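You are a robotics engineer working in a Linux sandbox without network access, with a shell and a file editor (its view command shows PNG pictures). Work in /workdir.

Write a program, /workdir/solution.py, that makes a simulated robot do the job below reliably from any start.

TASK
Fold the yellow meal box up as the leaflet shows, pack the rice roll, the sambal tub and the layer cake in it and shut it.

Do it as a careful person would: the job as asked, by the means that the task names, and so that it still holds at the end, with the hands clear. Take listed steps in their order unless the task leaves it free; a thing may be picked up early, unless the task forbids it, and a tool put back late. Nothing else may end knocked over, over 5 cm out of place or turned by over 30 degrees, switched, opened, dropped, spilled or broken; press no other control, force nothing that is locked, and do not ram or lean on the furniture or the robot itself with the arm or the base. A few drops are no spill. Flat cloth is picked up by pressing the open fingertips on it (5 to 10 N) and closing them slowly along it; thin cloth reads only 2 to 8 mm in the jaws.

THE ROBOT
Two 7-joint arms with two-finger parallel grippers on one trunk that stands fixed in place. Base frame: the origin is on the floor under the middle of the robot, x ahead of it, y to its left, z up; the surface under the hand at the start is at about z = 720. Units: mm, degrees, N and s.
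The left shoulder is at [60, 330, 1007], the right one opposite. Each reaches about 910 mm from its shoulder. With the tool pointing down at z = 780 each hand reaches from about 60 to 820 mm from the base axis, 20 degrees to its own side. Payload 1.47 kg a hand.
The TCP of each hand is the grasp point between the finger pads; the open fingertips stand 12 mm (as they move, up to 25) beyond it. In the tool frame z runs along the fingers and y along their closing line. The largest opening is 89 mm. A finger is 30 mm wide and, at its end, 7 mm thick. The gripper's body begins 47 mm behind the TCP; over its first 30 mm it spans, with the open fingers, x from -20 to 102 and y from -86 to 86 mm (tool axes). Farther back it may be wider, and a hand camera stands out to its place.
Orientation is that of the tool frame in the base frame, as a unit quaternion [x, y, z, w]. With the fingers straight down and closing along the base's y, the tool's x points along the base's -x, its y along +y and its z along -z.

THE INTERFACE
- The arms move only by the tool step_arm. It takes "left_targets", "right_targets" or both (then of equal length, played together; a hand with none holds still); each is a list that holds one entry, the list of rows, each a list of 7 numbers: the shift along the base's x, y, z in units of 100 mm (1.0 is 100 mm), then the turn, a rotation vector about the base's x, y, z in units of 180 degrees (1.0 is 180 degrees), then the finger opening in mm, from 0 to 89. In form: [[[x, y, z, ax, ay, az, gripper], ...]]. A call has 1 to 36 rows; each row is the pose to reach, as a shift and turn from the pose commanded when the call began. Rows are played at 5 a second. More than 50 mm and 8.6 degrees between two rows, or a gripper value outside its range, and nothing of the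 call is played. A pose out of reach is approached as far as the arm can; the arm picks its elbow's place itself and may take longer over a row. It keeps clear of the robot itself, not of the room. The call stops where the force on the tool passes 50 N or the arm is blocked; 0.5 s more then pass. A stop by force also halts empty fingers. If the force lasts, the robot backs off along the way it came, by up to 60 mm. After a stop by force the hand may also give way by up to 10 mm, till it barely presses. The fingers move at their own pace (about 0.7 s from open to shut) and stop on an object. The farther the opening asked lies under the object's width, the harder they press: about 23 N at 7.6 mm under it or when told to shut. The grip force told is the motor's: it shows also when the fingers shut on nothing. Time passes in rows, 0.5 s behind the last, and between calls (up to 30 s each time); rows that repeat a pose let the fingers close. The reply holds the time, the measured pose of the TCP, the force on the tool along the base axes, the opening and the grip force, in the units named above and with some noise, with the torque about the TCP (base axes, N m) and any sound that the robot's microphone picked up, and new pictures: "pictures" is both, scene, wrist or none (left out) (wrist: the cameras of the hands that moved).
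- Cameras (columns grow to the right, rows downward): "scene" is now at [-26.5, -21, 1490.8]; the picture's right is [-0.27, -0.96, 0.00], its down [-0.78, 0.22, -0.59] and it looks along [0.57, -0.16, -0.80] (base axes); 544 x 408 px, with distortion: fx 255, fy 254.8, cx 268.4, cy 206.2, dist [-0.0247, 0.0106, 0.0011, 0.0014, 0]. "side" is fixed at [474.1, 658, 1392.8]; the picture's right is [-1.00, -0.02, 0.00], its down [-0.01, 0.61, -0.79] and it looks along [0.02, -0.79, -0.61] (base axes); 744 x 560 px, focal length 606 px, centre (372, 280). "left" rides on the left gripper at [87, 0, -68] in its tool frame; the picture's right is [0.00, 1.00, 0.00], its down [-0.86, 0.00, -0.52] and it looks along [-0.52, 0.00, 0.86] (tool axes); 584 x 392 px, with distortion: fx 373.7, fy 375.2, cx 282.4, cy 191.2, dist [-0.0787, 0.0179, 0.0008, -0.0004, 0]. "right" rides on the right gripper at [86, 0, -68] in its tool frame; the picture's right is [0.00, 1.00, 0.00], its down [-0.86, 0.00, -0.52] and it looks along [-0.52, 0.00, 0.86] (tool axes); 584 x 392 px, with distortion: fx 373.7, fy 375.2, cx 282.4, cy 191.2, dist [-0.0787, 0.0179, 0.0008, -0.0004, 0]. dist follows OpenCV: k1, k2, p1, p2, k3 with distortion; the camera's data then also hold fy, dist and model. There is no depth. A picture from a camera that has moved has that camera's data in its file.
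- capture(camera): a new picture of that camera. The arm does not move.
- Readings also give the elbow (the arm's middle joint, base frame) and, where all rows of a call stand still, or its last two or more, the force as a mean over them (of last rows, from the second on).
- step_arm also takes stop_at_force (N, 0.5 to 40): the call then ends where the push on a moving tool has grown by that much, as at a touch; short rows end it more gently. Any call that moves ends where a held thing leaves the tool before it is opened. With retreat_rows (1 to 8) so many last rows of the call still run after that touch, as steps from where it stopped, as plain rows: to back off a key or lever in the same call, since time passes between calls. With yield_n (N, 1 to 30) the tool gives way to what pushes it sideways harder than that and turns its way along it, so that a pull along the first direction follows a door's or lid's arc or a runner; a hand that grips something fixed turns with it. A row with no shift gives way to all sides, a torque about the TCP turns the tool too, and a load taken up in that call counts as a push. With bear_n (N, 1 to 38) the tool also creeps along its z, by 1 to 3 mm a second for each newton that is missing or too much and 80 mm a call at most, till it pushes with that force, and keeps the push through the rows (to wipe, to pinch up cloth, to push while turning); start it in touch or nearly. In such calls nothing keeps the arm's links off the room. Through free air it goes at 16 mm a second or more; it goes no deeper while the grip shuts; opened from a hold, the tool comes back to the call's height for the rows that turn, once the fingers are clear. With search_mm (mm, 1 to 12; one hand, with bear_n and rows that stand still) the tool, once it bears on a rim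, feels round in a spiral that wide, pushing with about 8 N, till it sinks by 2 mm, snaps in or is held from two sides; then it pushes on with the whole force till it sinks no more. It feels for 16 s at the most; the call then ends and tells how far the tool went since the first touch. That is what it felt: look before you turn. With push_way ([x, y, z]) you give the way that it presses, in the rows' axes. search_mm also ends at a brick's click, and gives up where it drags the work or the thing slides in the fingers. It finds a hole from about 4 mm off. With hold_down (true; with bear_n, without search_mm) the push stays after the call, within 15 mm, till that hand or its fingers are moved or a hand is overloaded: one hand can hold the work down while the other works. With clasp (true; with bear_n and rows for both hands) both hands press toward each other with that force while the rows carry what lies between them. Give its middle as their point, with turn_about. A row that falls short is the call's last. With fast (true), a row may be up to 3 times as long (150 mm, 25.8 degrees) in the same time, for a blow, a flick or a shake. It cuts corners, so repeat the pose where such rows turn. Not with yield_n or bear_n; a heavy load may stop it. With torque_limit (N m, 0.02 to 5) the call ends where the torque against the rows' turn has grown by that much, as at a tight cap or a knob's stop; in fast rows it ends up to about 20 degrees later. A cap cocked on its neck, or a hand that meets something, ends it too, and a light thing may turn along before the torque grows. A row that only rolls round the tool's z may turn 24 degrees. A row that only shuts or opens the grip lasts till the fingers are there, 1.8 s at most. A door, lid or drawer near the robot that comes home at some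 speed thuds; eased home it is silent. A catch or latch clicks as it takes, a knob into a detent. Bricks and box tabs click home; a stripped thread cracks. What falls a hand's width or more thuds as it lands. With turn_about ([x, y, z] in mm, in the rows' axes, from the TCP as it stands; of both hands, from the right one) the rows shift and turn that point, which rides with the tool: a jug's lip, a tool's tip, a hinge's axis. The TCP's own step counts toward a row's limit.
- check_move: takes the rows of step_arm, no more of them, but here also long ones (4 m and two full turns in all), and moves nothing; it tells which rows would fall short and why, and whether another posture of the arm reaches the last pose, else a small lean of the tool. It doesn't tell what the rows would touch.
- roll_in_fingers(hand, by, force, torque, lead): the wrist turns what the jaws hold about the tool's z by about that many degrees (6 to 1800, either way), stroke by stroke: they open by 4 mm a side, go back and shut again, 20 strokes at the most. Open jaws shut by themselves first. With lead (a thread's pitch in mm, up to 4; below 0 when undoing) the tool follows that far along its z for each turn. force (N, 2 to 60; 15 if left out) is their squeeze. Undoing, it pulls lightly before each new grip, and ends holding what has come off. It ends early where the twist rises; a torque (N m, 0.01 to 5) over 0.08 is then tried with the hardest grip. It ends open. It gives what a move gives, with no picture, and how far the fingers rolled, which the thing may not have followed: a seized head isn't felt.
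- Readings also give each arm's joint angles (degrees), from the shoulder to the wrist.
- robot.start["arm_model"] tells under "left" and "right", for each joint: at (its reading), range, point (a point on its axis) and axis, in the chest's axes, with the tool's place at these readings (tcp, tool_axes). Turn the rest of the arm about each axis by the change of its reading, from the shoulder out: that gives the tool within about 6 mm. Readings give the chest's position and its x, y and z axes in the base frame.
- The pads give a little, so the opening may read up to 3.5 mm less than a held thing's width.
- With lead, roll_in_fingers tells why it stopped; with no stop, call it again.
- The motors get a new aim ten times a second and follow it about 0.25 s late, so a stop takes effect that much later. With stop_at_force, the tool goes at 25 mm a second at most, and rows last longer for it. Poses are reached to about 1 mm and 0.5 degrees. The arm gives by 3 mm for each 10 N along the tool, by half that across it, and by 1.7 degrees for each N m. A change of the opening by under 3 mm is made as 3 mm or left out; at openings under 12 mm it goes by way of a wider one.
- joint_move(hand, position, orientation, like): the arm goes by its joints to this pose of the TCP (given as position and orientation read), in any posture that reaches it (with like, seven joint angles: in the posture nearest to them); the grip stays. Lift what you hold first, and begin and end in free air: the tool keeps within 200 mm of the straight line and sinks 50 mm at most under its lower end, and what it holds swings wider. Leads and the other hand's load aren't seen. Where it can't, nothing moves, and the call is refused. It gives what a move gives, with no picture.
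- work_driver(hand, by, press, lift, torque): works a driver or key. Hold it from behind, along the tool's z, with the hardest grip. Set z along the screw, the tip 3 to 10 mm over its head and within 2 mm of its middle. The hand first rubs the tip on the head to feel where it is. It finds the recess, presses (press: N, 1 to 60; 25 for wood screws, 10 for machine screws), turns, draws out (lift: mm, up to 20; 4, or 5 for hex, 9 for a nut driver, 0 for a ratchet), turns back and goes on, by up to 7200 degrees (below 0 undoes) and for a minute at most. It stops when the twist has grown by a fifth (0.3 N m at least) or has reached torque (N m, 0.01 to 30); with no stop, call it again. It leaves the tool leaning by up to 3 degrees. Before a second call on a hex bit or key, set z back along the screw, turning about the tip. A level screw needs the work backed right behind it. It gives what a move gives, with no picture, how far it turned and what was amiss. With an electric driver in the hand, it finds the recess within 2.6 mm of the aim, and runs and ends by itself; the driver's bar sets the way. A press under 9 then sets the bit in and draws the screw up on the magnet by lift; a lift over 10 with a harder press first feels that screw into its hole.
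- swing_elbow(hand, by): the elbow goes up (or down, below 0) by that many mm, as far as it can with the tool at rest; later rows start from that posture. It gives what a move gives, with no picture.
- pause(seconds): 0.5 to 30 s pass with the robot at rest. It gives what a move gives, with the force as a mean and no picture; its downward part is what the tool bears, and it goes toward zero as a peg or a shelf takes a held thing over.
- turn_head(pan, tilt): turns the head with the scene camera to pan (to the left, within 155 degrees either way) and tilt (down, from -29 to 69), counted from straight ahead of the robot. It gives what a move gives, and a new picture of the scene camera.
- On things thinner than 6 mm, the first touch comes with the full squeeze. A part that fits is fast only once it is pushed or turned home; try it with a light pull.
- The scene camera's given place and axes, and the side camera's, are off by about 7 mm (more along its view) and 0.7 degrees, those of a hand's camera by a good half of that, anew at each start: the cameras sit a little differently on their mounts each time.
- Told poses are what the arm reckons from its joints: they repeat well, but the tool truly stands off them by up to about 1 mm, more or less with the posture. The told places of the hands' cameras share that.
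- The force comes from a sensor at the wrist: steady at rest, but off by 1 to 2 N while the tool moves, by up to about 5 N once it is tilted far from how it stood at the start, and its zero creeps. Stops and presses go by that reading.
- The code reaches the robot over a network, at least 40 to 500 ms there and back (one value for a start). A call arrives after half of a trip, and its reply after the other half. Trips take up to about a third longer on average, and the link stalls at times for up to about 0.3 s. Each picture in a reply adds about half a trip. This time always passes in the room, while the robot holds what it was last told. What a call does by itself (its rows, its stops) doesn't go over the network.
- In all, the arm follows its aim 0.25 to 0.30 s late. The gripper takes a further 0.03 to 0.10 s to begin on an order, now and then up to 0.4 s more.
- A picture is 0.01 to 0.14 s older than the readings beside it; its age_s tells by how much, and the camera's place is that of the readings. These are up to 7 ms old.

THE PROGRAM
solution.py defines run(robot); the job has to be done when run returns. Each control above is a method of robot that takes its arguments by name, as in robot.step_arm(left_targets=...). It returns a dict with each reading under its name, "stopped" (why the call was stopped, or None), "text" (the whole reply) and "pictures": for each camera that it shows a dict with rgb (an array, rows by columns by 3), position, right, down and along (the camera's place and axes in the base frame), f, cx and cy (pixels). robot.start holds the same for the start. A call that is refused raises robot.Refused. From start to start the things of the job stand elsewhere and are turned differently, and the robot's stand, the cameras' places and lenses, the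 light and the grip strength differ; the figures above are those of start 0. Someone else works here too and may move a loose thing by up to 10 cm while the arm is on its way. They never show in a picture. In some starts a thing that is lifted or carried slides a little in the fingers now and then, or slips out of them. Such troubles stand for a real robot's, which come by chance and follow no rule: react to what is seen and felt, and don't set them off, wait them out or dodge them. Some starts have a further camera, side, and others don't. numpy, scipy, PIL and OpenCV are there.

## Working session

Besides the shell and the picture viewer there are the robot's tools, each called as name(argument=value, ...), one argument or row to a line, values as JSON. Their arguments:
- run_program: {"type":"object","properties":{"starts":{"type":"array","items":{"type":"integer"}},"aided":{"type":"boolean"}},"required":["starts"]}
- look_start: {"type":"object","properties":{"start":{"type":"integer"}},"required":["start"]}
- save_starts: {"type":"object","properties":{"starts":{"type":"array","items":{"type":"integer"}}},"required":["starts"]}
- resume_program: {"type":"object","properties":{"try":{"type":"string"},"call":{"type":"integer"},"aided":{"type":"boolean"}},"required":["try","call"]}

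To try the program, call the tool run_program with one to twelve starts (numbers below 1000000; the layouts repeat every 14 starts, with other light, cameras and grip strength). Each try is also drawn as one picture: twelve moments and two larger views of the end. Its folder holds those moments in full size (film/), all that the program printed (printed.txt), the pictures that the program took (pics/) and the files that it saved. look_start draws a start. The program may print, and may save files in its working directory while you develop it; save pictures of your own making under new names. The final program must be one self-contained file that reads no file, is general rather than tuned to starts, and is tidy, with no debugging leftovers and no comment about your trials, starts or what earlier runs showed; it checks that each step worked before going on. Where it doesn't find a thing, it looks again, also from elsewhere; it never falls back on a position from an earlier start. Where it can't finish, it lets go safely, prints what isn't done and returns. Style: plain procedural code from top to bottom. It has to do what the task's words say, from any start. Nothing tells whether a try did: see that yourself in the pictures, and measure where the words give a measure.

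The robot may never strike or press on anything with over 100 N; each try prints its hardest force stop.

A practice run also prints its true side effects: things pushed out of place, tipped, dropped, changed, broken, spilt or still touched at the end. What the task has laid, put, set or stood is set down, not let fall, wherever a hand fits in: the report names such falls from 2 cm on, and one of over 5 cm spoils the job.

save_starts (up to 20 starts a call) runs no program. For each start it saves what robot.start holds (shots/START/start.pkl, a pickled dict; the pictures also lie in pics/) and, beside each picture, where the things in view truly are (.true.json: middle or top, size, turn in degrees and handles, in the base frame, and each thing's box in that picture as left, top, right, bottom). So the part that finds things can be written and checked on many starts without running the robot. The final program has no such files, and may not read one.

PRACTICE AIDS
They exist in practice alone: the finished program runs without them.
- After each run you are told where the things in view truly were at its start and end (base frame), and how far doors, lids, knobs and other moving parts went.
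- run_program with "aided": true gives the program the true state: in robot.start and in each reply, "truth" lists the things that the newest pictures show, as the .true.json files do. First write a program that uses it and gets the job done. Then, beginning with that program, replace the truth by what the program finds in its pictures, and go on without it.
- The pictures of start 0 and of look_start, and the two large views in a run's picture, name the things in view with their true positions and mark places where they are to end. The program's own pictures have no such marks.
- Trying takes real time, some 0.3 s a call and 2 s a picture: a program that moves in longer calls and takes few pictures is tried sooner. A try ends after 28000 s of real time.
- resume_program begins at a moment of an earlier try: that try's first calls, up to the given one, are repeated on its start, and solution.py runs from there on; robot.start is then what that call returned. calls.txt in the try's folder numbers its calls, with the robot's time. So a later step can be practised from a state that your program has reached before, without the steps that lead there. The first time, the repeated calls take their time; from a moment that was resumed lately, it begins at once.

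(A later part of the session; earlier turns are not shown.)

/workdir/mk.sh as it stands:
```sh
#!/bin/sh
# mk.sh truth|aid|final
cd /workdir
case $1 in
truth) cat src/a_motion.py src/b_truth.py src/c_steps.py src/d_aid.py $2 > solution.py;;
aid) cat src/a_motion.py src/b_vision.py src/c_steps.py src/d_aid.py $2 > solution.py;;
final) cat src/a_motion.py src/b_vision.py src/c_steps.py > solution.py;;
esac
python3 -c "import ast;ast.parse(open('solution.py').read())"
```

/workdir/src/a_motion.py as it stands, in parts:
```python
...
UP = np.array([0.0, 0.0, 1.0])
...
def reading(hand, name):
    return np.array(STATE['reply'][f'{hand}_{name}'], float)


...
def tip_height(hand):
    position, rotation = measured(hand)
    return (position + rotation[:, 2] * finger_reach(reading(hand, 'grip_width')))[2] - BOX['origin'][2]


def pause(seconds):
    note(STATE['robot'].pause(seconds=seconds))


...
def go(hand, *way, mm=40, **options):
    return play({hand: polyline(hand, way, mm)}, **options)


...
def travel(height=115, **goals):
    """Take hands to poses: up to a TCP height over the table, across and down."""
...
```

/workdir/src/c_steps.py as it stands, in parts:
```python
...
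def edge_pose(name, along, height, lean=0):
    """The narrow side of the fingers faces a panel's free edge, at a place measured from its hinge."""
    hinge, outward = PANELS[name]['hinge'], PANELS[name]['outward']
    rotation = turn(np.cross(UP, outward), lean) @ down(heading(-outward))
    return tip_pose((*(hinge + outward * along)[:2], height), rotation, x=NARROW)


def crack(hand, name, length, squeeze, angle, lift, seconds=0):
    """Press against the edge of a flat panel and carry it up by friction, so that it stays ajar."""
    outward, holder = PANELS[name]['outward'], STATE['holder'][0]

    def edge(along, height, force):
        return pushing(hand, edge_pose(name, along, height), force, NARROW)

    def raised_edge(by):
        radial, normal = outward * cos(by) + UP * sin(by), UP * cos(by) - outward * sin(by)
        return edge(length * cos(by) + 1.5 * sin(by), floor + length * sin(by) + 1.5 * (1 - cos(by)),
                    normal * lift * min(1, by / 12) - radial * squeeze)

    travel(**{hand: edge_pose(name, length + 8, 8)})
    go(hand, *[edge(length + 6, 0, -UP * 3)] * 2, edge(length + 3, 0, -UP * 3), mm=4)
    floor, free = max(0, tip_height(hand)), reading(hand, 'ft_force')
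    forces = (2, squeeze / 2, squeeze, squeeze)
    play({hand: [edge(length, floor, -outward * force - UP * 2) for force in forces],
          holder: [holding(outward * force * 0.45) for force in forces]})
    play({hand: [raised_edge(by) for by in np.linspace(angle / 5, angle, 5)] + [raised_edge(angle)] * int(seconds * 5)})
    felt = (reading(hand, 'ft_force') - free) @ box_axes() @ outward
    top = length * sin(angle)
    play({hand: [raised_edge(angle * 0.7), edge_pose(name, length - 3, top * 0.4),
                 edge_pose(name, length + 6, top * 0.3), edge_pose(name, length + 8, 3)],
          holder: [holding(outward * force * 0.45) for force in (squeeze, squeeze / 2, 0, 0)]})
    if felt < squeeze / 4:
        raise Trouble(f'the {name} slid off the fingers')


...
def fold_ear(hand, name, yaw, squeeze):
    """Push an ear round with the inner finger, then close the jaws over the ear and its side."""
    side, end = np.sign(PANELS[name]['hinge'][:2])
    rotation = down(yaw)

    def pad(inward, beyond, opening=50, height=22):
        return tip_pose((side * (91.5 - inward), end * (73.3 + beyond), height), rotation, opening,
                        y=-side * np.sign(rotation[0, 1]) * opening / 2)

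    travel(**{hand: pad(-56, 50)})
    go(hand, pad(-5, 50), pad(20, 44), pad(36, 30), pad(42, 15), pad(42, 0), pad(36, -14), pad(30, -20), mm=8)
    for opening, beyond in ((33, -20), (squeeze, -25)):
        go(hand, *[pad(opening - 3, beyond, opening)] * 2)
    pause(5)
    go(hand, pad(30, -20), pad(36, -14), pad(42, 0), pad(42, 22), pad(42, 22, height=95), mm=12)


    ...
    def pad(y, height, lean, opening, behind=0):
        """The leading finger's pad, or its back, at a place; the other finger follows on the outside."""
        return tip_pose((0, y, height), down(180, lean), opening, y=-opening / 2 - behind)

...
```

```bash
cd /workdir; d=runs/048_start0; sed -n '/== fold up the left/,/== fold in the back/p' $d/trace.txt | grep -v 'take_places\|keep_elbow' | cut -c1-150; cut -c1-140 runs/033_start3/printed.txt | sed -n 8,16p
```

```text
== fold up the left side
58 77s travel<press l[-171,0,130]F[0,0,0]g0/18 r[54,-1,10]F[-1,-1,0]g0/16  box=[0, 0, 2],-0.5,0  
60 80s press<hold_box l[-171,0,131]F[0,0,0]g0/18 r[53,-3,3]F[-6,-6,33]g0/17  box=[0, 0, 1],-0.5,0  
62 82s travel<crack l[-173,1,8]F[0,0,0]g0/19 r[53,-3,3]F[-6,-6,33]g0/17  box=[0, 0, 1],-0.2,0  
63 84s crack<fold_up l[-170,0,0]F[-3,-1,5]g0/18 r[53,-3,3]F[-6,-6,33]g0/17  box=[0, 0, 1],-0.2,0  
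64 85s crack<fold_up l[-164,0,0]F[-15,-1,1]g0/17 r[54,-2,3]F[3,-4,31]g0/17  box=[0, 0, 1],-0.2,0  
65 87s crack<fold_up l[-156,1,30]F[-14,0,4]g0/16 r[54,-2,3]F[3,-4,30]g0/18 Ls=31 box=[0, 0, 1],-0.2,0  
66 88s crack<fold_up l[-174,0,4]F[0,0,0]g0/19 r[54,-3,3]F[-5,-5,33]g0/17 Ls=12 box=[0, 0, 1],-0.2,0  
67 93s bend<fold_up l[-122,0,39]F[-3,-1,1]g0/18 r[54,-2,3]F[-4,-5,32]g0/18 Ls=76 box=[1, 0, 1],-0.2,0  
68 96s bend<fold_up l[-66,0,25]F[-11,2,17]g0/17 r[54,-2,3]F[-4,-4,32]g0/17 Ls=147 Lfe=-25 Lbe=-25 box=[1, 0, 1],-0.2,0  
69 103s pause<bend l[-63,0,21]F[-2,1,8]g0/17 r[54,-2,3]F[-4,-4,32]g0/17 Ls=152 Lfe=-50 Lbe=-50 box=[1, 0, 1],-0.2,0  
70 107s bend<fold_up l[-132,0,76]F[0,0,0]g0/18 r[54,-2,3]F[-4,-4,32]g0/17 Ls=90 Lfe=-26 Lbe=-26 box=[1, 0, 1],-0.2,0  
71 108s travel<fold_up l[-170,0,130]F[0,0,0]g0/18 r[54,-2,3]F[-4,-4,32]g0/17 Ls=90 Lfe=-26 Lbe=-26 box=[1, 0, 1],-0.2,0  
== fold up the right side
79 120s travel<press l[-50,-1,11]F[0,0,0]g0/18 r[171,-1,130]F[0,0,0]g0/16 Ls=90 Lfe=-26 Lbe=-26 box=[0, 0, 2],0.0,0  
80 122s press<hold_box l[-52,0,2]F[-5,2,32]g0/17 r[170,-1,130]F[-1,0,0]g0/16 Ls=90 Lfe=-26 Lbe=-26 box=[0, 0, 1],0.0,0  
82 124s travel<crack l[-52,0,2]F[-5,2,31]g0/17 r[172,-1,8]F[-1,0,0]g0/16 Ls=90 Lfe=-26 Lbe=-26 box=[0, 0, 1],0.3,0  
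83 126s crack<fold_up l[-52,0,2]F[-5,2,32]g0/17 r[168,-2,0]F[1,0,3]g0/16 Ls=90 Lfe=-26 Lbe=-26 box=[0, 0, 1],0.3,0  
84 127s crack<fold_up l[-52,0,2]F[-14,2,32]g0/17 r[165,-2,0]F[18,1,1]g0/17 Ls=90 Lfe=-26 Lbe=-26 box=[0, 0, 1],0.3,0  
85 129s crack<fold_up l[-52,0,2]F[-14,2,32]g0/17 r[156,-2,31]F[16,1,5]g0/17 Ls=90 Rs=32 Lfe=-26 Lbe=-26 box=[0, 0, 1],0.3,0  
86 130s crack<fold_up l[-52,0,2]F[-4,2,30]g0/18 r[172,-1,4]F[0,0,0]g0/16 Ls=90 Rs=11 Lfe=-26 Lbe=-26 box=[0, 0, 1],0.3,0  
87 135s bend<fold_up l[-52,0,2]F[-4,2,30]g0/17 r[123,-2,40]F[3,-1,1]g0/17 Ls=90 Rs=75 Lfe=-26 Lbe=-26 box=[0, -1, 1],0.3,0  
88 138s bend<fold_up l[-52,0,2]F[-4,2,29]g0/17 r[67,0,26]F[7,-1,15]g0/17 Ls=90 Rs=146 Lfe=-26 Rfe=-23 Lbe=-26 Rbe=-23 box=[0, -1, 1],0.3,0  
89 145s pause<bend l[-52,0,2]F[-5,2,30]g0/17 r[63,-1,17]F[5,1,5]g0/17 Ls=90 Rs=158 Lfe=-26 Rfe=-68 Lbe=-26 Rbe=-68 box=[0, -1, 1],0.3,0  
90 149s bend<fold_up l[-52,0,2]F[-5,2,30]g0/17 r[131,-1,76]F[0,0,0]g0/16 Ls=90 Rs=92 Lfe=-26 Rfe=-36 Lbe=-26 Rbe=-36 box=[0, -1, 1],0.3,0  
91 151s travel<fold_up l[-52,0,2]F[-4,1,29]g0/17 r[170,-1,130]F[0,0,-1]g0/16 Ls=90 Rs=92 Lfe=-26 Rfe=-36 Lbe=-26 Rbe=-36 box=[0, -1, 1],0.3,0  
== fold in the front ears
100 168s travel<press l[0,102,10]F[0,0,0]g0/19 r[-1,-151,130]F[-1,-1,0]g88/0 Ls=90 Rs=92 Lfe=-26 Rfe=-36 Lbe=-26 Rbe=-36 box=[0, 0, 2],0.3,0  
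102 171s press<hold_box l[-2,102,3]F[-4,1,17]g0/17 r[-1,-151,130]F[0,-1,0]g88/0 Ls=90 Rs=92 Lfe=-26 Rfe=-36 Lbe=-26 Rbe=-36 box=[0, 0, 1],0.3,0  
104 173s travel<fold_ear l[-2,102,3]F[-4,1,17]g0/18 r[171,-125,22]F[-1,0,0]g50/0 Ls=90 Rs=92 Lfe=-26 Rfe=-36 Lbe=-26 Rbe=-36 box=[1, 0, 1],0.3,0  
105 178s fold_ear<fold_ears l[-1,102,3]F[-4,1,17]g0/17 r[85,-54,22]F[-1,-1,0]g50/0 Ls=90 Rs=90 Lfe=-26 Rfe=138 Lbe=-26 Rbe=-36 box=[1, 0, 2],0.3,0  
106 180s fold_ear<fold_ears l[-1,102,3]F[-4,1,17]g0/17 r[78,-55,23]F[-1,0,0]g33/1 Ls=90 Rs=89 Lfe=-26 Rfe=138 Lbe=-26 Rbe=-36 box=[1, 0, 2],0.3,0  
107 181s fold_ear<fold_ears l[-1,102,3]F[-4,1,17]g0/16 r[83,-50,22]F[0,-1,0]g21/1 Ls=90 Rs=90 Lfe=-26 Rfe=155 Lbe=-26 Rbe=-36 box=[1, 0, 2],0.3,0  
108 186s pause<fold_ear l[-1,102,3]F[-4,1,17]g0/17 r[83,-50,22]F[0,-2,0]g21/1 Ls=90 Rs=90 Lfe=-26 Rfe=155 Lbe=-26 Rbe=-36 box=[1, 0, 2],0.3,0  
109 189s fold_ear<fold_ears l[-1,102,3]F[-4,1,17]g0/17 r[74,-97,95]F[0,0,-1]g50/0 Ls=90 Rs=89 Lfe=-26 Rfe=91 Lbe=-26 Rbe=-36 box=[1, 0, 2],0.3,0  
110 191s travel<fold_ears l[-1,102,3]F[-4,1,17]g0/17 r[-1,-152,130]F[0,0,0]g89/0 Ls=90 Rs=89 Lfe=-26 Rfe=91 Lbe=-26 Rbe=-36 box=[1, 0, 2],0.3,0  
112 194s travel<fold_ear l[-2,102,3]F[-4,1,17]g0/17 r[-174,-125,22]F[0,0,0]g50/0 Ls=90 Rs=89 Lfe=-26 Rfe=91 Lbe=-26 Rbe=-36 box=[0, 0, 2],0.0,0  
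113 199s fold_ear<fold_ears l[-2,102,3]F[-4,1,16]g0/17 r[-87,-54,22]F[0,-1,0]g50/0 Ls=90 Rs=89 Lfe=141 Rfe=91 Lbe=-26 Rbe=-36 T=1 box=[0, 0, 2],0.0,0 
114 200s fold_ear<fold_ears l[-2,102,3]F[-4,1,17]g0/17 r[-79,-55,22]F[-1,-1,-1]g33/0 Ls=87 Rs=89 Lfe=140 Rfe=91 Lbe=-26 Rbe=-36 T=1 box=[0, 0, 2],0.0,
115 201s fold_ear<fold_ears l[-2,102,3]F[-4,1,17]g0/17 r[-85,-50,22]F[0,-1,-1]g21/0 Ls=87 Rs=89 Lfe=156 Rfe=91 Lbe=-26 Rbe=-36 T=1 box=[0, 0, 1],0.0,0
116 207s pause<fold_ear l[-2,102,3]F[-4,1,17]g0/16 r[-85,-50,23]F[0,-1,0]g21/0 Ls=87 Rs=89 Lfe=156 Rfe=91 Lbe=-26 Rbe=-36 T=1 box=[0, 0, 2],0.0,0  
117 210s fold_ear<fold_ears l[-2,102,3]F[-4,1,17]g0/17 r[-76,-96,96]F[0,0,0]g50/0 Ls=86 Rs=89 Lfe=92 Rfe=91 Lbe=-26 Rbe=-36 T=1 box=[0, 0, 1],0.0,0  
118 212s travel<fold_ears l[-2,102,3]F[-4,1,17]g0/17 r[0,-152,130]F[-1,0,0]g89/0 Ls=86 Rs=89 Lfe=92 Rfe=91 Lbe=-26 Rbe=-36 T=1 box=[0, 0, 1],0.0,0  
== fold in the back ears
30 up [142.2, -0.3, 30.0] [15.5, 1.7, 4.0] Ls=89 Rs=30 Lfe=-24 Lbe=-24 box=[0, 0, 1],-14,0
31 rest [158.7, 0.2, 2.7] [0.0, -0.1, -0.3] Ls=89 Rs=11 Lfe=-24 Lbe=-24 box=[0, 0, 1],-14,0
34 over [49.7, 1.0, 22.0] [5.8, 1.8, 5.4] Ls=89 Rs=157 Lfe=-24 Rfe=-64 Lbe=-24 Rbe=-64 box=[0, 0, 1],-14,0
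35 free [116.6, 0.4, 75.2] [0.0, -0.2, 0.0] Ls=89 Rs=92 Lfe=-24 Rfe=-34 Lbe=-24 Rbe=-34 box=[0, 0, 1],-14,0
80 up [-0.9, -172.3, 69.3] [1.4, -3.9, 0.7] Ls=86 Rs=92 Lfe=93 Rfe=92 Lbe=93 Rbe=1 F=24 T=13 I=12 box=[1, 0, 1],-14,0
81 rest [0.4, -204.7, 2.4] [0.2, -0.3, 0.1] Ls=86 Rs=92 Lfe=93 Rfe=92 Lbe=93 Rbe=1 F=9 T=1 I=1 box=[1, 0, 1],-14,0
83 80 [0.2, -95.9, 103.2] [0.1, -1.2, -0.1] Ls=86 Rs=92 Lfe=93 Rfe=92 Lbe=93 Rbe=1 F=76 T=7 I=6 box=[1, 0, 1],-14,0
84 90 [0.2, -78.3, 106.1] [0.2, -1.3, -0.5] Ls=86 Rs=92 Lfe=93 Rfe=92 Lbe=93 Rbe=1 F=86 T=6 I=6 box=[1, 0, 1],-14,0
85 15 [0.1, -62.5, 105.5] [-0.1, -2.3, -0.5] Ls=86 Rs=92 Lfe=93 Rfe=92 Lbe=93 Rbe=1 F=90 T=10 I=8 box=[1, 0, 1],-14,0
```

```bash
cd /workdir; python3 - <<'EOF'
p='src/c_steps.py'; s=open(p).read()
s=s.replace('''    travel(**{hand: edge_pose(name, length + 8, 8)})
    go(hand, *[edge(length + 6, 0, -UP * 3)] * 2, edge(length + 3, 0, -UP * 3), mm=4)
    floor, free = max(0, tip_height(hand)), reading(hand, 'ft_force')
''','''    travel(**{hand: edge_pose(name, length + 8, 8)})
    free = reading(hand, 'ft_force')
    go(hand, *[edge(length + 6, 0, -UP * 3)] * 2, edge(length + 1, 0, -UP * 3), mm=4)
    floor = max(0, tip_height(hand))
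''')
s=s.replace("if felt < squeeze / 4:","if felt < squeeze / 5:")
s=s.replace('''        go(hand, *[pad(opening - 3, beyond, opening)] * 2)
    pause(5)
    go(hand, pad(30, -20), pad(36, -14), pad(42, 0), pad(42, 22), pad(42, 22, height=95), mm=12)
''','''        go(hand, *[pad(opening - 2, beyond, opening)] * 2)
    pause(5)
    # On the way out the outer finger sets the side upright again.
    go(hand, *[pad(43 + squeeze / 2, -25, 89)] * 4, *[pad(90.5, -25, 89, 40)] * 3, pad(83, -25, 89, 42), mm=8)
    go(hand, pad(83, -25, 89, 95), mm=20)
''')
open(p,'w').write(s)
EOF
./mk.sh truth
```

```text
(no output)
```

run_program(
  starts=[0,4,8],
  aided=true,
)

```text
start 0: the program ran to its end; ended at 699 s after 373 calls; force stops 0; side effects: none; picture: runs/049_start0/film.png
truly, at the start (base frame, mm): yellow meal box middle [520.0, -91.0, 721.0], turned -9.0 degrees; rice roll middle [460.0, -404.0, 738.0], turned 74.0 degrees; yellow meal box inside top [520.0, -89.0, 723.0], turned -9.0 degrees; sambal tub middle [532.0, -424.0, 738.0], turned 74.0 degrees; layer cake middle [605.0, -445.0, 738.0], turned 74.0 degrees; yellow meal box left back ear middle [417.0, 29.0, 721.0], turned to 0.0 degrees (shut 90.0, open 0.0); yellow meal box left side middle [401.0, -73.0, 721.0], turned to -0.0 degrees (shut 90.0, open 0.0); yellow meal box back wall middle [536.0, 14.0, 721.0], turned to -0.0 degrees (shut 90.0, open 0.0); serving tray middle [532.0, -424.0, 725.0], turned 74.0 degrees; yellow meal box left lid wing middle [444.0, 133.0, 721.0], turned to 0.0 degrees (shut 90.0, open 0.0); yellow meal box inner wall middle [494.0, -259.0, 721.0], turned to 0.0 degrees (shut 90.0, open 0.0); yellow meal box lid middle [552.0, 113.0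, 721.0], turned to 0.0 degrees (shut 90.0, open 0.0); yellow meal box left front ear middle [385.0, -174.0, 721.0], turned to -0.0 degrees (shut 90.0, open 0.0); yellow meal box front wall middle [504.0, -195.0, 721.0], turned to -0.0 degrees (shut 90.0, open 0.0); yellow meal box right back ear middle [655.0, -8.0, 721.0], turned to 0.0 degrees (shut 90.0, open 0.0); yellow meal box wall top middle [499.0, -227.0, 721.0], turned to -0.0 degrees (shut 90.0, open 0.0)
truly, at the end (base frame, mm): yellow meal box middle [520.0, -67.0, 721.0], turned -14.0 degrees; rice roll middle [489.0, -60.0, 737.0], turned -104.0 degrees; yellow meal box inside top [520.0, -65.0, 723.0], turned -14.0 degrees; sambal tub middle [561.0, -39.0, 737.0], turned -14.0 degrees; layer cake middle [547.0, -98.0, 737.0], turned -103.0 degrees; yellow meal box wall top middle [502.0, -138.0, 780.0], turned to 88.6 degrees (shut 90.0, open 0.0); yellow meal box front wall middle [501.0, -142.0, 751.0], turned to 89.5 degrees (shut 90.0, open 0.0); yellow meal box inner wall middle [503.0, -135.0, 751.0], turned to 90.7 degrees (shut 90.0, open 0.0); yellow meal box lid flap middle [504.0, -130.0, 753.0], turned to 87.2 degrees (shut 90.0, open 0.0); yellow meal box left front ear middle [443.0, -124.0, 750.0], turned to 89.6 degrees (shut 90.0, open 0.0); yellow meal box right front ear middle [562.0, -153.0, 750.0], turned to 89.6 degrees (shut 90.0, open 0.0); yellow meal box lid middle [521.0, -60.0, 779.0], turned to 92.7 degrees (shut 90.0, open 0.0); yellow meal box right lid wing middle [603.0, -83.0, 757.0], turned to 97.2 degrees (shut 90.0, open 0.0); yellow meal box left lid wing middle [437.0, -43.0, 757.0], turned to 93.3 degrees (shut 90.0, open 0.0); yellow meal box left side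 middle [432.0, -45.0, 751.0], turned to 91.2 degrees (shut 90.0, open 0.0); yellow meal box right side middle [608.0, -89.0, 751.0], turned to 91.2 degrees (shut 90.0, open 0.0)
truly, parts that move: yellow meal box left back ear turns from 90 (shut) to 0 (open) degrees: 0 at the start, -54.8 to 156 on the way, 91.2 at the end; yellow meal box left side turns from 90 (shut) to 0 (open) degrees: -0 at the start, -0 to 153.8 on the way, 91.2 at the end; yellow meal box back wall turns from 90 (shut) to 0 (open) degrees: -0 at the start, -0.3 to 90.5 on the way, 87.9 at the end; yellow meal box left lid wing turns from 90 (shut) to 0 (open) degrees: 0 at the start, 0 to 159.3 on the way, 93.3 at the end; yellow meal box inner wall turns from 90 (shut) to 0 (open) degrees: 0 at the start, 0 to 110.3 on the way, 90.7 at the end; yellow meal box lid turns from 90 (shut) to 0 (open) degrees: 0 at the start, -0.7 to 92.7 on the way, 92.7 at the end; yellow meal box left front ear turns from 90 (shut) to 0 (open) degrees: -0 at the start, -54.8 to 155.8 on the way, 89.6 at the end; yellow meal box front wall turns from 90 (shut) to 0 (open) degrees: -0 at the start, -0.5 to 90.5 on the way, 89.5 at the end

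start 4: the program ran to its end; ended at 148 s after 103 calls; force stops 0; side effects: none; picture: runs/049_start4/film.png
truly, at the start (base frame, mm): yellow meal box middle [480.0, -26.0, 721.0], turned -78.0 degrees; rice roll middle [630.0, -341.0, 738.0], turned -54.0 degrees; yellow meal box inside top [482.0, -26.0, 723.0], turned -78.0 degrees; sambal tub middle [570.0, -385.0, 738.0], turned -54.0 degrees; layer cake middle [510.0, -430.0, 738.0], turned -54.0 degrees; yellow meal box left side middle [455.0, 92.0, 721.0], turned to -0.0 degrees (shut 90.0, open 0.0); yellow meal box left front ear middle [355.0, 70.0, 721.0], turned to -0.0 degrees (shut 90.0, open 0.0); yellow meal box front wall middle [377.0, -49.0, 721.0], turned to -0.0 degrees (shut 90.0, open 0.0); yellow meal box left back ear middle [555.0, 114.0, 721.0], turned to 0.0 degrees (shut 90.0, open 0.0); yellow meal box back wall middle [584.0, -4.0, 721.0], turned to -0.0 degrees (shut 90.0, open 0.0); yellow meal box wall top middle [345.0, -56.0, 721.0], turned to -0.0 degrees (shut 90.0, open 0.0); yellow meal box inner wall middle [314.0, -62.0, 721.0], turned to -0.0 degrees (shut 90.0, open 0.0); yellow meal box right side middle [506.0, -144.0, 721.0], turned to -0.0 degrees (shut 90.0, open 0.0); yellow meal box right front ear middle [406.0, -166.0, 721.0], turned to -0.0 degrees (shut 90.0, open 0.0); yellow meal box right back ear middle [606.0, -122.0, 721.0], turned to 0.0 degrees (shut 90.0, open 0.0); yellow meal box left lid wing middle [662.0, 125.0, 721.0], turned to 0.0 degrees (shut 90.0, open 0.0)
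truly, at the end (base frame, mm): yellow meal box middle [518.0, 51.0, 722.0], turned -22.0 degrees; rice roll middle [630.0, -341.0, 738.0], turned -54.0 degrees; yellow meal box inside top [518.0, 52.0, 723.0], turned -22.0 degrees; sambal tub middle [570.0, -385.0, 738.0], turned -54.0 degrees; layer cake middle [510.0, -430.0, 738.0], turned -54.0 degrees; yellow meal box lid middle [594.0, 242.0, 722.0], turned to -0.0 degrees (shut 90.0, open 0.0); yellow meal box front wall middle [478.0, -48.0, 722.0], turned to 0.0 degrees (shut 90.0, open 0.0); yellow meal box back wall middle [557.0, 149.0, 722.0], turned to -0.0 degrees (shut 90.0, open 0.0); yellow meal box wall top middle [467.0, -78.0, 722.0], turned to 0.0 degrees (shut 90.0, open 0.0); yellow meal box left lid wing middle [494.0, 286.0, 722.0], turned to 0.1 degrees (shut 90.0, open 0.0); yellow meal box left back ear middle [443.0, 191.0, 722.0], turned to 0.0 degrees (shut 90.0, open 0.0); yellow meal box inner wall middle [455.0, -107.0, 722.0], turned to -0.0 degrees (shut 90.0, open 0.0); yellow meal box right front ear middle [592.0, -89.0, 722.0], turned to 0.0 degrees (shut 90.0, open 0.0); yellow meal box right side middle [630.0, 6.0, 722.0], turned to 0.0 degrees (shut 90.0, open 0.0); yellow meal box lid flap middle [629.0, 332.0, 722.0], turned to 0.2 degrees (shut 90.0, open 0.0); yellow meal box left front ear middle [368.0, 0.0, 722.0], turned to 0.0 degrees (shut 90.0, open 0.0)
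truly, parts that move: yellow meal box left side turns from 90 (shut) to 0 (open) degrees: -0 at the start, -0 to -0 on the way, 0 at the end; yellow meal box left front ear turns from 90 (shut) to 0 (open) degrees: -0 at the start, -0 to -0 on the way, 0 at the end; yellow meal box front wall turns from 90 (shut) to 0 (open) degrees: -0 at the start, -0 to -0 on the way, 0 at the end; yellow meal box left back ear turns from 90 (shut) to 0 (open) degrees: 0 at the start, 0 to 0 on the way, 0 at the end; yellow meal box back wall turns from 90 (shut) to 0 (open) degrees: -0 at the start, -0 to -0 on the way, -0 at the end; yellow meal box wall top turns from 90 (shut) to 0 (open) degrees: -0 at the start, -0 to -0 on the way, 0 at the end; yellow meal box inner wall turns from 90 (shut) to 0 (open) degrees: -0 at the start, -0 to -0 on the way, -0 at the end; yellow meal box right side turns from 90 (shut) to 0 (open) degrees: -0 at the start, -0 to -0 on the way, 0 at the end
   box moved 19
   box moved 16
   box moved 12
Not done: lay out the blank the blank does not come to its place

start 8: the program ran to its end; ended at 20 s after 13 calls; force stops 1, the hardest at 50 N; side effects: meal box is still touched; picture: runs/049_start8/film.png
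truly, at the start (base frame, mm): yellow meal box middle [483.0, -181.0, 721.0], turned 38.0 degrees; rice roll middle [411.0, -526.0, 738.0], turned 99.0 degrees; yellow meal box inside top [482.0, -179.0, 723.0], turned 38.0 degrees; sambal tub middle [485.0, -513.0, 738.0], turned 99.0 degrees; layer cake middle [559.0, -501.0, 738.0], turned 99.0 degrees; serving tray middle [485.0, -513.0, 725.0], turned 99.0 degrees; yellow meal box left front ear middle [451.0, -336.0, 721.0], turned to -0.0 degrees (shut 90.0, open 0.0); yellow meal box back wall middle [419.0, -97.0, 721.0], turned to -0.0 degrees (shut 90.0, open 0.0); yellow meal box right back ear middle [516.0, -26.0, 721.0], turned to 0.0 degrees (shut 90.0, open 0.0); yellow meal box lid middle [357.0, -18.0, 721.0], turned to -0.0 degrees (shut 90.0, open 0.0); yellow meal box right side middle [579.0, -107.0, 721.0], turned to -0.0 degrees (shut 90.0, open 0.0); yellow meal box right lid wing middle [441.0, 52.0, 721.0], turned to 0.0 degrees (shut 90.0, open 0.0); yellow meal box left side middle [388.0, -255.0, 721.0], turned to 0.0 degrees (shut 90.0, open 0.0); yellow meal box left back ear middle [325.0, -174.0, 721.0], turned to 0.0 degrees (shut 90.0, open 0.0); yellow meal box left lid wing middle [269.0, -82.0, 721.0], turned to 0.0 degrees (shut 90.0, open 0.0); yellow meal box front wall middle [548.0, -264.0, 721.0], turned to -0.0 degrees (shut 90.0, open 0.0)
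truly, at the end (base frame, mm): yellow meal box middle [492.0, -145.0, 721.0], turned 34.0 degrees; rice roll middle [411.0, -526.0, 738.0], turned 99.0 degrees; yellow meal box inside top [491.0, -144.0, 723.0], turned 34.0 degrees; sambal tub middle [485.0, -513.0, 738.0], turned 99.0 degrees; layer cake middle [559.0, -501.0, 738.0], turned 99.0 degrees; yellow meal box lid middle [378.0, 26.0, 721.0], turned to 0.0 degrees (shut 90.0, open 0.0); yellow meal box front wall middle [551.0, -233.0, 722.0], turned to 0.0 degrees (shut 90.0, open 0.0); yellow meal box back wall middle [433.0, -57.0, 721.0], turned to 0.0 degrees (shut 90.0, open 0.0); yellow meal box right lid wing middle [467.0, 89.0, 722.0], turned to 0.5 degrees (shut 90.0, open 0.0); yellow meal box wall top middle [569.0, -260.0, 722.0], turned to -0.0 degrees (shut 90.0, open 0.0); yellow meal box lid flap middle [325.0, 106.0, 722.0], turned to 0.3 degrees (shut 90.0, open 0.0); yellow meal box left side middle [392.0, -212.0, 722.0], turned to 0.0 degrees (shut 90.0, open 0.0); yellow meal box inner wall middle [586.0, -287.0, 722.0], turned to 0.0 degrees (shut 90.0, open 0.0); yellow meal box right back ear middle [535.0, 7.0, 722.0], turned to 0.1 degrees (shut 90.0, open 0.0); yellow meal box right side middle [593.0, -79.0, 722.0], turned to 0.1 degrees (shut 90.0, open 0.0); yellow meal box left front ear middle [449.0, -298.0, 722.0], turned to 0.0 degrees (shut 90.0, open 0.0)
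truly, parts that move: yellow meal box left front ear turns from 90 (shut) to 0 (open) degrees: -0 at the start, -0 to -0 on the way, 0 at the end; yellow meal box back wall turns from 90 (shut) to 0 (open) degrees: -0 at the start, -0 to -0 on the way, 0 at the end; yellow meal box right back ear turns from 90 (shut) to 0 (open) degrees: 0 at the start, 0 to 0.1 on the way, 0.1 at the end; yellow meal box lid turns from 90 (shut) to 0 (open) degrees: -0 at the start, -0 to -0 on the way, 0 at the end; yellow meal box right side turns from 90 (shut) to 0 (open) degrees: -0 at the start, -0 to 0.1 on the way, 0.1 at the end; yellow meal box right lid wing turns from 90 (shut) to 0 (open) degrees: 0 at the start, 0 to 0.5 on the way, 0.5 at the end; yellow meal box left side turns from 90 (shut) to 0 (open) degrees: 0 at the start, 0 to 0 on the way, 0 at the end; yellow meal box left back ear turns from 90 (shut) to 0 (open) degrees: 0 at the start, 0 to 0 on the way, 0 at the end
Not done: lay out the blank stopped in row 5 (left hand): the force on the tool passed its limit at 50 N (the readings are from after the stop); the commanded pose is now the measured one
```

```bash
cd /workdir; for d in $(ls -d runs/* | tail -3); do echo $d; tail -n +3 $d/log.txt | awk 'NR>1' | cut -c1-170; tail -2 $d/trace.txt | cut -c1-260; done
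```

```text
runs/049_start0
80  up the right side: Ls=90 Rs=92 Lfe=-28 Rfe=-35 Lbe=-28 Rbe=-35 box=[0, 0, 2],-0.6,0
108  in the front ears: Ls=91 Rs=92 Lfe=91 Rfe=91 Lbe=-28 Rbe=-35 T=1 box=[0, 0, 2],-0.3,0
136 d in the back ears: Ls=91 Rs=92 Lfe=91 Rfe=91 Lbe=92 Rbe=92 T=1 box=[0, 0, 3],-0.2,0
189 ock the front wall: Ls=91 Rs=91 Lfe=90 Rfe=90 Lbe=92 Rbe=92 F=90 T=90 I=90 box=[0, 0, 3],0.0,0
200 draw the box over: Ls=91 Rs=91 Lfe=90 Rfe=90 Lbe=92 Rbe=92 F=90 T=89 I=91 box=[0, 0, 3],0.0,0
219 ease the left wing: Ls=91 Rs=91 Lfe=90 Rfe=90 Lbe=92 Rbe=92 F=90 T=89 I=91 Lw=93 box=[0, 0, 3],0.3,0
241 ase the right wing: Ls=91 Rs=91 Lfe=90 Rfe=90 Lbe=92 Rbe=92 F=90 T=89 I=91 Lw=93 Rw=97 box=[0, 0, 3],0.0,0
265 crease the flap: Ls=91 Rs=91 Lfe=90 Rfe=90 Lbe=92 Rbe=92 F=90 T=89 I=91 Lw=93 Rw=97 Fl=54 box=[0, 0, 3],0.0,0
288 aise the back wall: Ls=91 Rs=91 Lfe=90 Rfe=90 Lbe=92 Rbe=92 F=90 T=89 I=91 B=25 Lid=14 Lw=93 Rw=97 Fl=54 box=[0, 0, 2],0.0,0
304 pack the rice roll: Ls=91 Rs=91 Lfe=90 Rfe=90 Lbe=92 Rbe=92 F=90 T=89 I=91 B=25 Lid=-1 Lw=93 Rw=97 Fl=54 box=[0, 0, 2],0.0,0
322 ack the sambal tub: Ls=91 Rs=91 Lfe=90 Rfe=90 Lbe=92 Rbe=92 F=90 T=89 I=91 B=25 Lid=-1 Lw=93 Rw=97 Fl=54 box=[0, 0, 2],0.0,0
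340 ack the layer cake: Ls=91 Rs=91 Lfe=90 Rfe=90 Lbe=92 Rbe=92 F=90 T=89 I=91 B=25 Lid=-1 Lw=93 Rw=97 Fl=54 box=[0, 0, 2],0.0,0
373 shut the lid: Ls=91 Rs=91 Lfe=90 Rfe=90 Lbe=91 Rbe=91 F=90 T=89 I=91 B=88 Lid=93 Lw=93 Rw=97 Fl=87 box=[0, 0, 2],0.0,0
371 695s take_places<shut_lid l[0,261,130]F[0,0,-1]g89/0 r[0,-130,129]F[-1,0,0]g88/0 Ls=91 Rs=91 Lfe=90 Rfe=90 Lbe=91 Rbe=91 F=90 T=89 I=91 B=88 Lid=93 Lw=93 Rw=97 Fl=87 box=[0, -2, 2],0.0,0  
372 699s pause<shut_lid l[0,261,130]F[0,0,-1]g89/0 r[0,-130,129]F[-1,0,0]g88/0 Ls=91 Rs=91 Lfe=90 Rfe=90 Lbe=91 Rbe=91 F=90 T=89 I=91 B=88 Lid=93 Lw=93 Rw=97 Fl=87 box=[0, -2, 2],0.0,0  
runs/049_start4
102 146s lay_out_blank l[-2,175,3]F[-3,0,12]g0/22 r[-1,-53,3]F[-2,-4,11]g0/22  box=[0, 0, 1],-0.2,0  
103 148s lay_out_blank l[0,176,20]F[0,0,0]g0/23 r[0,-51,20]F[0,0,0]g0/19  box=[3, 2, 2],-7.8,0  
runs/049_start8
12 18s lay_out_blank l[0,177,2]F[0,4,12]g0/22 r[-1,-49,3]F[-3,2,12]g0/22  box=[1, -1, 0],0.3,0  
13 20s lay_out_blank l[-85,-88,3]F[0,0,0]g0/19 r[83,-241,4]F[-1,0,0]g0/22  box=[51, -214, 1],54.3,0  stopped in row 5 (left hand): the force on the tool passed its limit at 50 N (the readings
```

```bash
cd /workdir; cat runs/049_start8/q.txt; cut -c1-200 runs/049_start8/trace.txt; cat dev/kin.py | head -40; sed -n '/== fold and lock/,/== draw/p' runs/049_start0/trace.txt | grep -v 'take_places\|keep_elbow' | sed 's/Ls=.*Rbe=[0-9]*//; s/l\[.*\]g[0-9]*\/[0-9]* r/r/' | cut -c1-130 | tail -36
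```

```text
1 [48.8, 19.6, -2.6, 85.3, 0.9, 75.0, -133.9] [158.9, 221.1, 1266.0] [-39.6, -24.6, 15.4, 141.0, 6.9, 62.8, 151.1] [10.1, -271.0, 1294.1]
3 [48.8, 19.6, -2.6, 85.3, 0.9, 75.0, -133.9] [158.9, 221.1, 1266.0] [-39.7, -24.6, 15.5, 141.0, 7.0, 62.9, 151.0] [10.1, -271.0, 1294.1]
4 [42.0, 3.2, -5.2, 106.8, 0.4, 69.9, -143.4] [113.9, 287.9, 1297.1] [-39.7, -24.6, 15.5, 141.0, 7.0, 62.9, 151.0] [10.9, -271.0, 1294.0]
5 [39.6, -3.2, 3.5, 129.8, 0.5, 53.2, 117.7] [85.8, 305.1, 1302.1] [-22.0, 0.8, 26.4, 125.3, -0.6, 54.1, 109.8] [116.0, -326.8, 1298.9]
6 [42.7, 6.9, 7.2, 117.9, -0.8, 55.2, 125.1] [119.2, 266.0, 1291.9] [-16.3, 3.3, 30.4, 122.6, -2.3, 54.6, 120.4] [126.9, -322.0, 1296.9]
9 [42.7, 6.8, 7.2, 118.0, -0.8, 55.1, 125.1] [119.1, 267.2, 1291.8] [-13.4, 21.4, 26.5, 128.9, -17.5, 33.0, 131.3] [212.1, -341.9, 1263.0]
10 [42.7, 6.8, 7.2, 118.0, -0.8, 55.1, 125.1] [119.1, 267.2, 1291.8] [-11.8, 24.4, 24.2, 128.7, -19.7, 30.3, 132.7] [226.0, -341.9, 1254.0]
11 [43.6, 23.8, 5.9, 124.4, -4.1, 31.8, 127.3] [177.1, 211.0, 1254.1] [-12.0, 23.1, 24.9, 128.9, -18.7, 31.3, 132.2] [220.1, -340.9, 1257.9]
12 [43.8, 25.1, 5.7, 124.5, -4.4, 30.8, 127.6] [180.0, 206.9, 1250.0] [-11.7, 24.3, 24.1, 129.0, -19.2, 30.2, 132.4] [225.1, -342.1, 1254.1]
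13 [37.2, 22.1, 4.3, 129.6, -3.4, 28.4, 119.0] [184.0, 231.0, 1259.0] [-6.0, 25.6, 23.3, 126.6, -19.4, 31.0, 137.5] [230.9, -327.0, 1250.1]
1 1s keep_elbow_up l[-66,-88,274]F[0,0,0]g89/0 r[-140,-464,229]F[0,0,0]g89/0  box=[-37, -181, 1],38.0,0 right hand out of reach, approached as far as the arm can: row 1 
== lay out the blank
3 2s lift_hands<take_places l[34,91,274]F[0,0,0]g89/0 r[-254,-160,228]F[0,0,0]g89/0  box=[0, 0, 1],0.3,0  
4 4s take_places<lay_out_blank l[108,187,274]F[0,-1,0]g89/0 r[-254,-160,228]F[0,0,0]g89/0  box=[0, 0, 1],0.3,0  
5 11s travel<take_places l[46,235,170]F[0,0,0]g0/19 r[-46,-110,170]F[0,0,0]g0/22  box=[0, 0, 1],0.3,0  
6 12s take_places<lay_out_blank l[0,174,170]F[0,0,0]g0/19 r[0,-50,170]F[0,0,0]g0/23  box=[0, 0, 1],0.3,0  
9 14s lay_out_blank l[0,175,170]F[0,0,0]g0/18 r[0,-50,24]F[0,0,-1]g0/22  box=[0, 0, 1],0.3,0  
10 16s lay_out_blank l[0,175,170]F[0,0,0]g0/19 r[0,-51,4]F[-1,0,0]g0/22  box=[1, -1, 1],0.3,0  stopped in row 6 (right hand): the force on the tool changed by as much as was asked; the 
11 17s lay_out_blank l[0,174,12]F[0,0,1]g0/19 r[0,-49,12]F[0,0,0]g0/22  box=[1, -1, 1],0.3,0  
12 18s lay_out_blank l[0,177,2]F[0,4,12]g0/22 r[-1,-49,3]F[-3,2,12]g0/22  box=[1, -1, 0],0.3,0  
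13 20s lay_out_blank l[-85,-88,3]F[0,0,0]g0/19 r[83,-241,4]F[-1,0,0]g0/22  box=[51, -214, 1],54.3,0  stopped in row 5 (left hand): the force on the tool passed its limit at 50 N (the readings
import numpy as np, pickle
from scipy.spatial.transform import Rotation as Rot
def fk(M,q,chest=np.array([0,0,1007.])):
    R=np.eye(3);t=np.zeros(3);pts=[];ax=[]
    for a0,p,a,qi in zip(M['at'],M['point'],M['axis'],q):
        p=R@np.array(p)+t;a=R@np.array(a);a/=np.linalg.norm(a);pts.append(p);ax.append(a)
        Q=Rot.from_rotvec(a*np.radians(qi-a0)).as_matrix();R=Q@R;t=Q@(t-p)+p
    tcp=R@np.array(M['tcp'])+t;T=R@np.array(M['tool_axes']).T
    J=np.array([np.r_[np.cross(a,tcp-p),a] for p,a in zip(pts,ax)]).T
    return tcp+chest,T,J,np.array(pts)+chest
== fold and lock the front wall
143 264s travel<press r[-1,-215,130]F[-1,0,0]g0/17  T=1 box=[0, 0, 3],-0.2,0  
144 266s press<hold_box r[-1,-215,130]F[-1,0,0]g0/17  T=1 box=[1, 0, 2],-0.2,0  
146 268s travel<crack r[-1,-220,8]F[-1,-1,0]g0/18  T=1 box=[0, 0, 2],-0.5,0  
147 270s crack<lock_front r[0,-215,1]F[-1,-4,7]g0/17  T=1 box=[0, 0, 2],-0.5,0  
148 271s crack<lock_front r[-1,-212,1]F[0,-10,3]g0/17  T=1 box=[0, 0, 2],-0.5,0  
149 275s crack<lock_front r[-1,-188,70]F[0,-5,1]g0/17  F=24 T=12 I=12 box=[0, 0, 2],-0.5,0  
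150 276s crack<lock_front r[-1,-220,3]F[0,-1,0]g0/17  F=9 T=1 I=1 box=[0, 0, 2],-0.5,0  
151 281s travel<lock_front r[0,-222,6]F[0,0,0]g0/17  F=9 T=1 I=1 box=[0, 0, 2],-0.5,0  
152 286s lock_front r[-1,-102,99]F[0,-2,-1]g0/17  F=70 T=7 I=6 B=5 box=[1, 0, 9],-0.5,5  
153 287s lock_front r[0,-109,91]F[0,-1,-1]g54/0  F=83 T=6 I=5 B=4 box=[1, 0, 7],-0.5,4  
154 290s lock_front r[1,-59,59]F[0,0,4]g56/2  F=90 T=63 I=13 box=[1, 0, 2],-0.5,0  
155 295s pause<lock_front r[1,-59,58]F[0,-1,4]g56/1  F=90 T=66 I=12 box=[1, 0, 2],-0.5,0  
156 296s lock_front r[1,-54,56]F[0,-3,3]g56/2  F=90 T=66 I=10 box=[1, 0, 2],-0.5,0  
157 298s lock_front r[1,-54,50]F[-3,-6,9]g56/6  F=90 T=72 I=17 box=[1, 0, 2],-0.5,0  
158 300s lock_front r[1,-55,38]F[-1,-3,6]g52/3  F=90 T=91 I=25 box=[1, 0, 2],-0.5,0  
159 302s lock_front r[2,-59,31]F[-3,-3,11]g45/6  F=90 T=99 I=42 box=[1, 0, 2],-0.5,0  
160 303s lock_front r[1,-62,22]F[0,-2,4]g32/3  F=90 T=97 I=51 box=[1, 0, 2],-0.5,0  
161 305s lock_front r[1,-65,17]F[0,1,2]g27/1  F=90 T=98 I=59 box=[1, 0, 2],-0.5,0  
162 306s pinch<lock_front r[0,-67,17]F[2,1,1]g23/21  F=89 T=93 I=69 box=[1, 0, 2],-0.5,0  
163 307s pinch<lock_front r[0,-69,17]F[1,2,2]g20/18  F=89 T=83 I=84 box=[1, 0, 2],-0.5,0  
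164 309s pinch<lock_front r[0,-70,18]F[1,0,3]g16/22  F=89 T=74 I=97 box=[1, 0, 2],-0.5,0  
165 310s pinch<lock_front r[0,-71,18]F[2,3,-1]g14/18  F=89 T=72 I=102 box=[1, 0, 2],-0.5,0  
166 311s pinch<lock_front r[0,-72,18]F[1,4,1]g14/16  F=90 T=71 I=104 box=[1, -1, 2],-0.5,0  
167 313s pinch<lock_front r[0,-74,18]F[1,0,1]g10/23  F=90 T=70 I=110 box=[1, -1, 3],-0.5,0  
168 314s pinch<lock_front r[0,-74,20]F[-1,-1,4]g10/23  F=90 T=71 I=109 box=[1, -1, 3],-0.5,1  
169 315s pinch<lock_front r[0,-74,21]F[-1,-2,4]g11/23  F=90 T=74 I=106 B=1 box=[1, -1, 4],-0.5,1  
170 316s pinch<lock_front r[0,-75,20]F[-2,-3,6]g13/22  F=90 T=80 I=101 B=1 box=[1, -1, 4],-0.5,1 heard: click, click 
171 318s pinch<lock_front r[0,-74,17]F[2,-1,2]g10/22  F=90 T=80 I=101 box=[1, -1, 3],-0.5,0  
172 319s pinch<lock_front r[0,-74,17]F[0,-2,6]g10/23  F=90 T=80 I=101 box=[1, -1, 2],-0.5,0  
173 321s lock_front r[-1,-74,100]F[-1,0,0]g39/0  F=90 T=80 I=100 box=[1, -1, 2],-0.5,0  
180 332s travel<press r[0,-73,69]F[-1,0,0]g0/17  F=90 T=80 I=100 box=[0, -1, 2],-0.5,0  
182 335s press<lock_front r[-1,-73,61]F[-1,-3,25]g0/17  F=90 T=90 I=90 box=[0, -1, 2],-0.5,0  
183 341s pause<lock_front r[-1,-73,61]F[-1,-3,25]g0/18  F=90 T=90 I=90 box=[0, -1, 2],-0.5,0  
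== draw the box over
```

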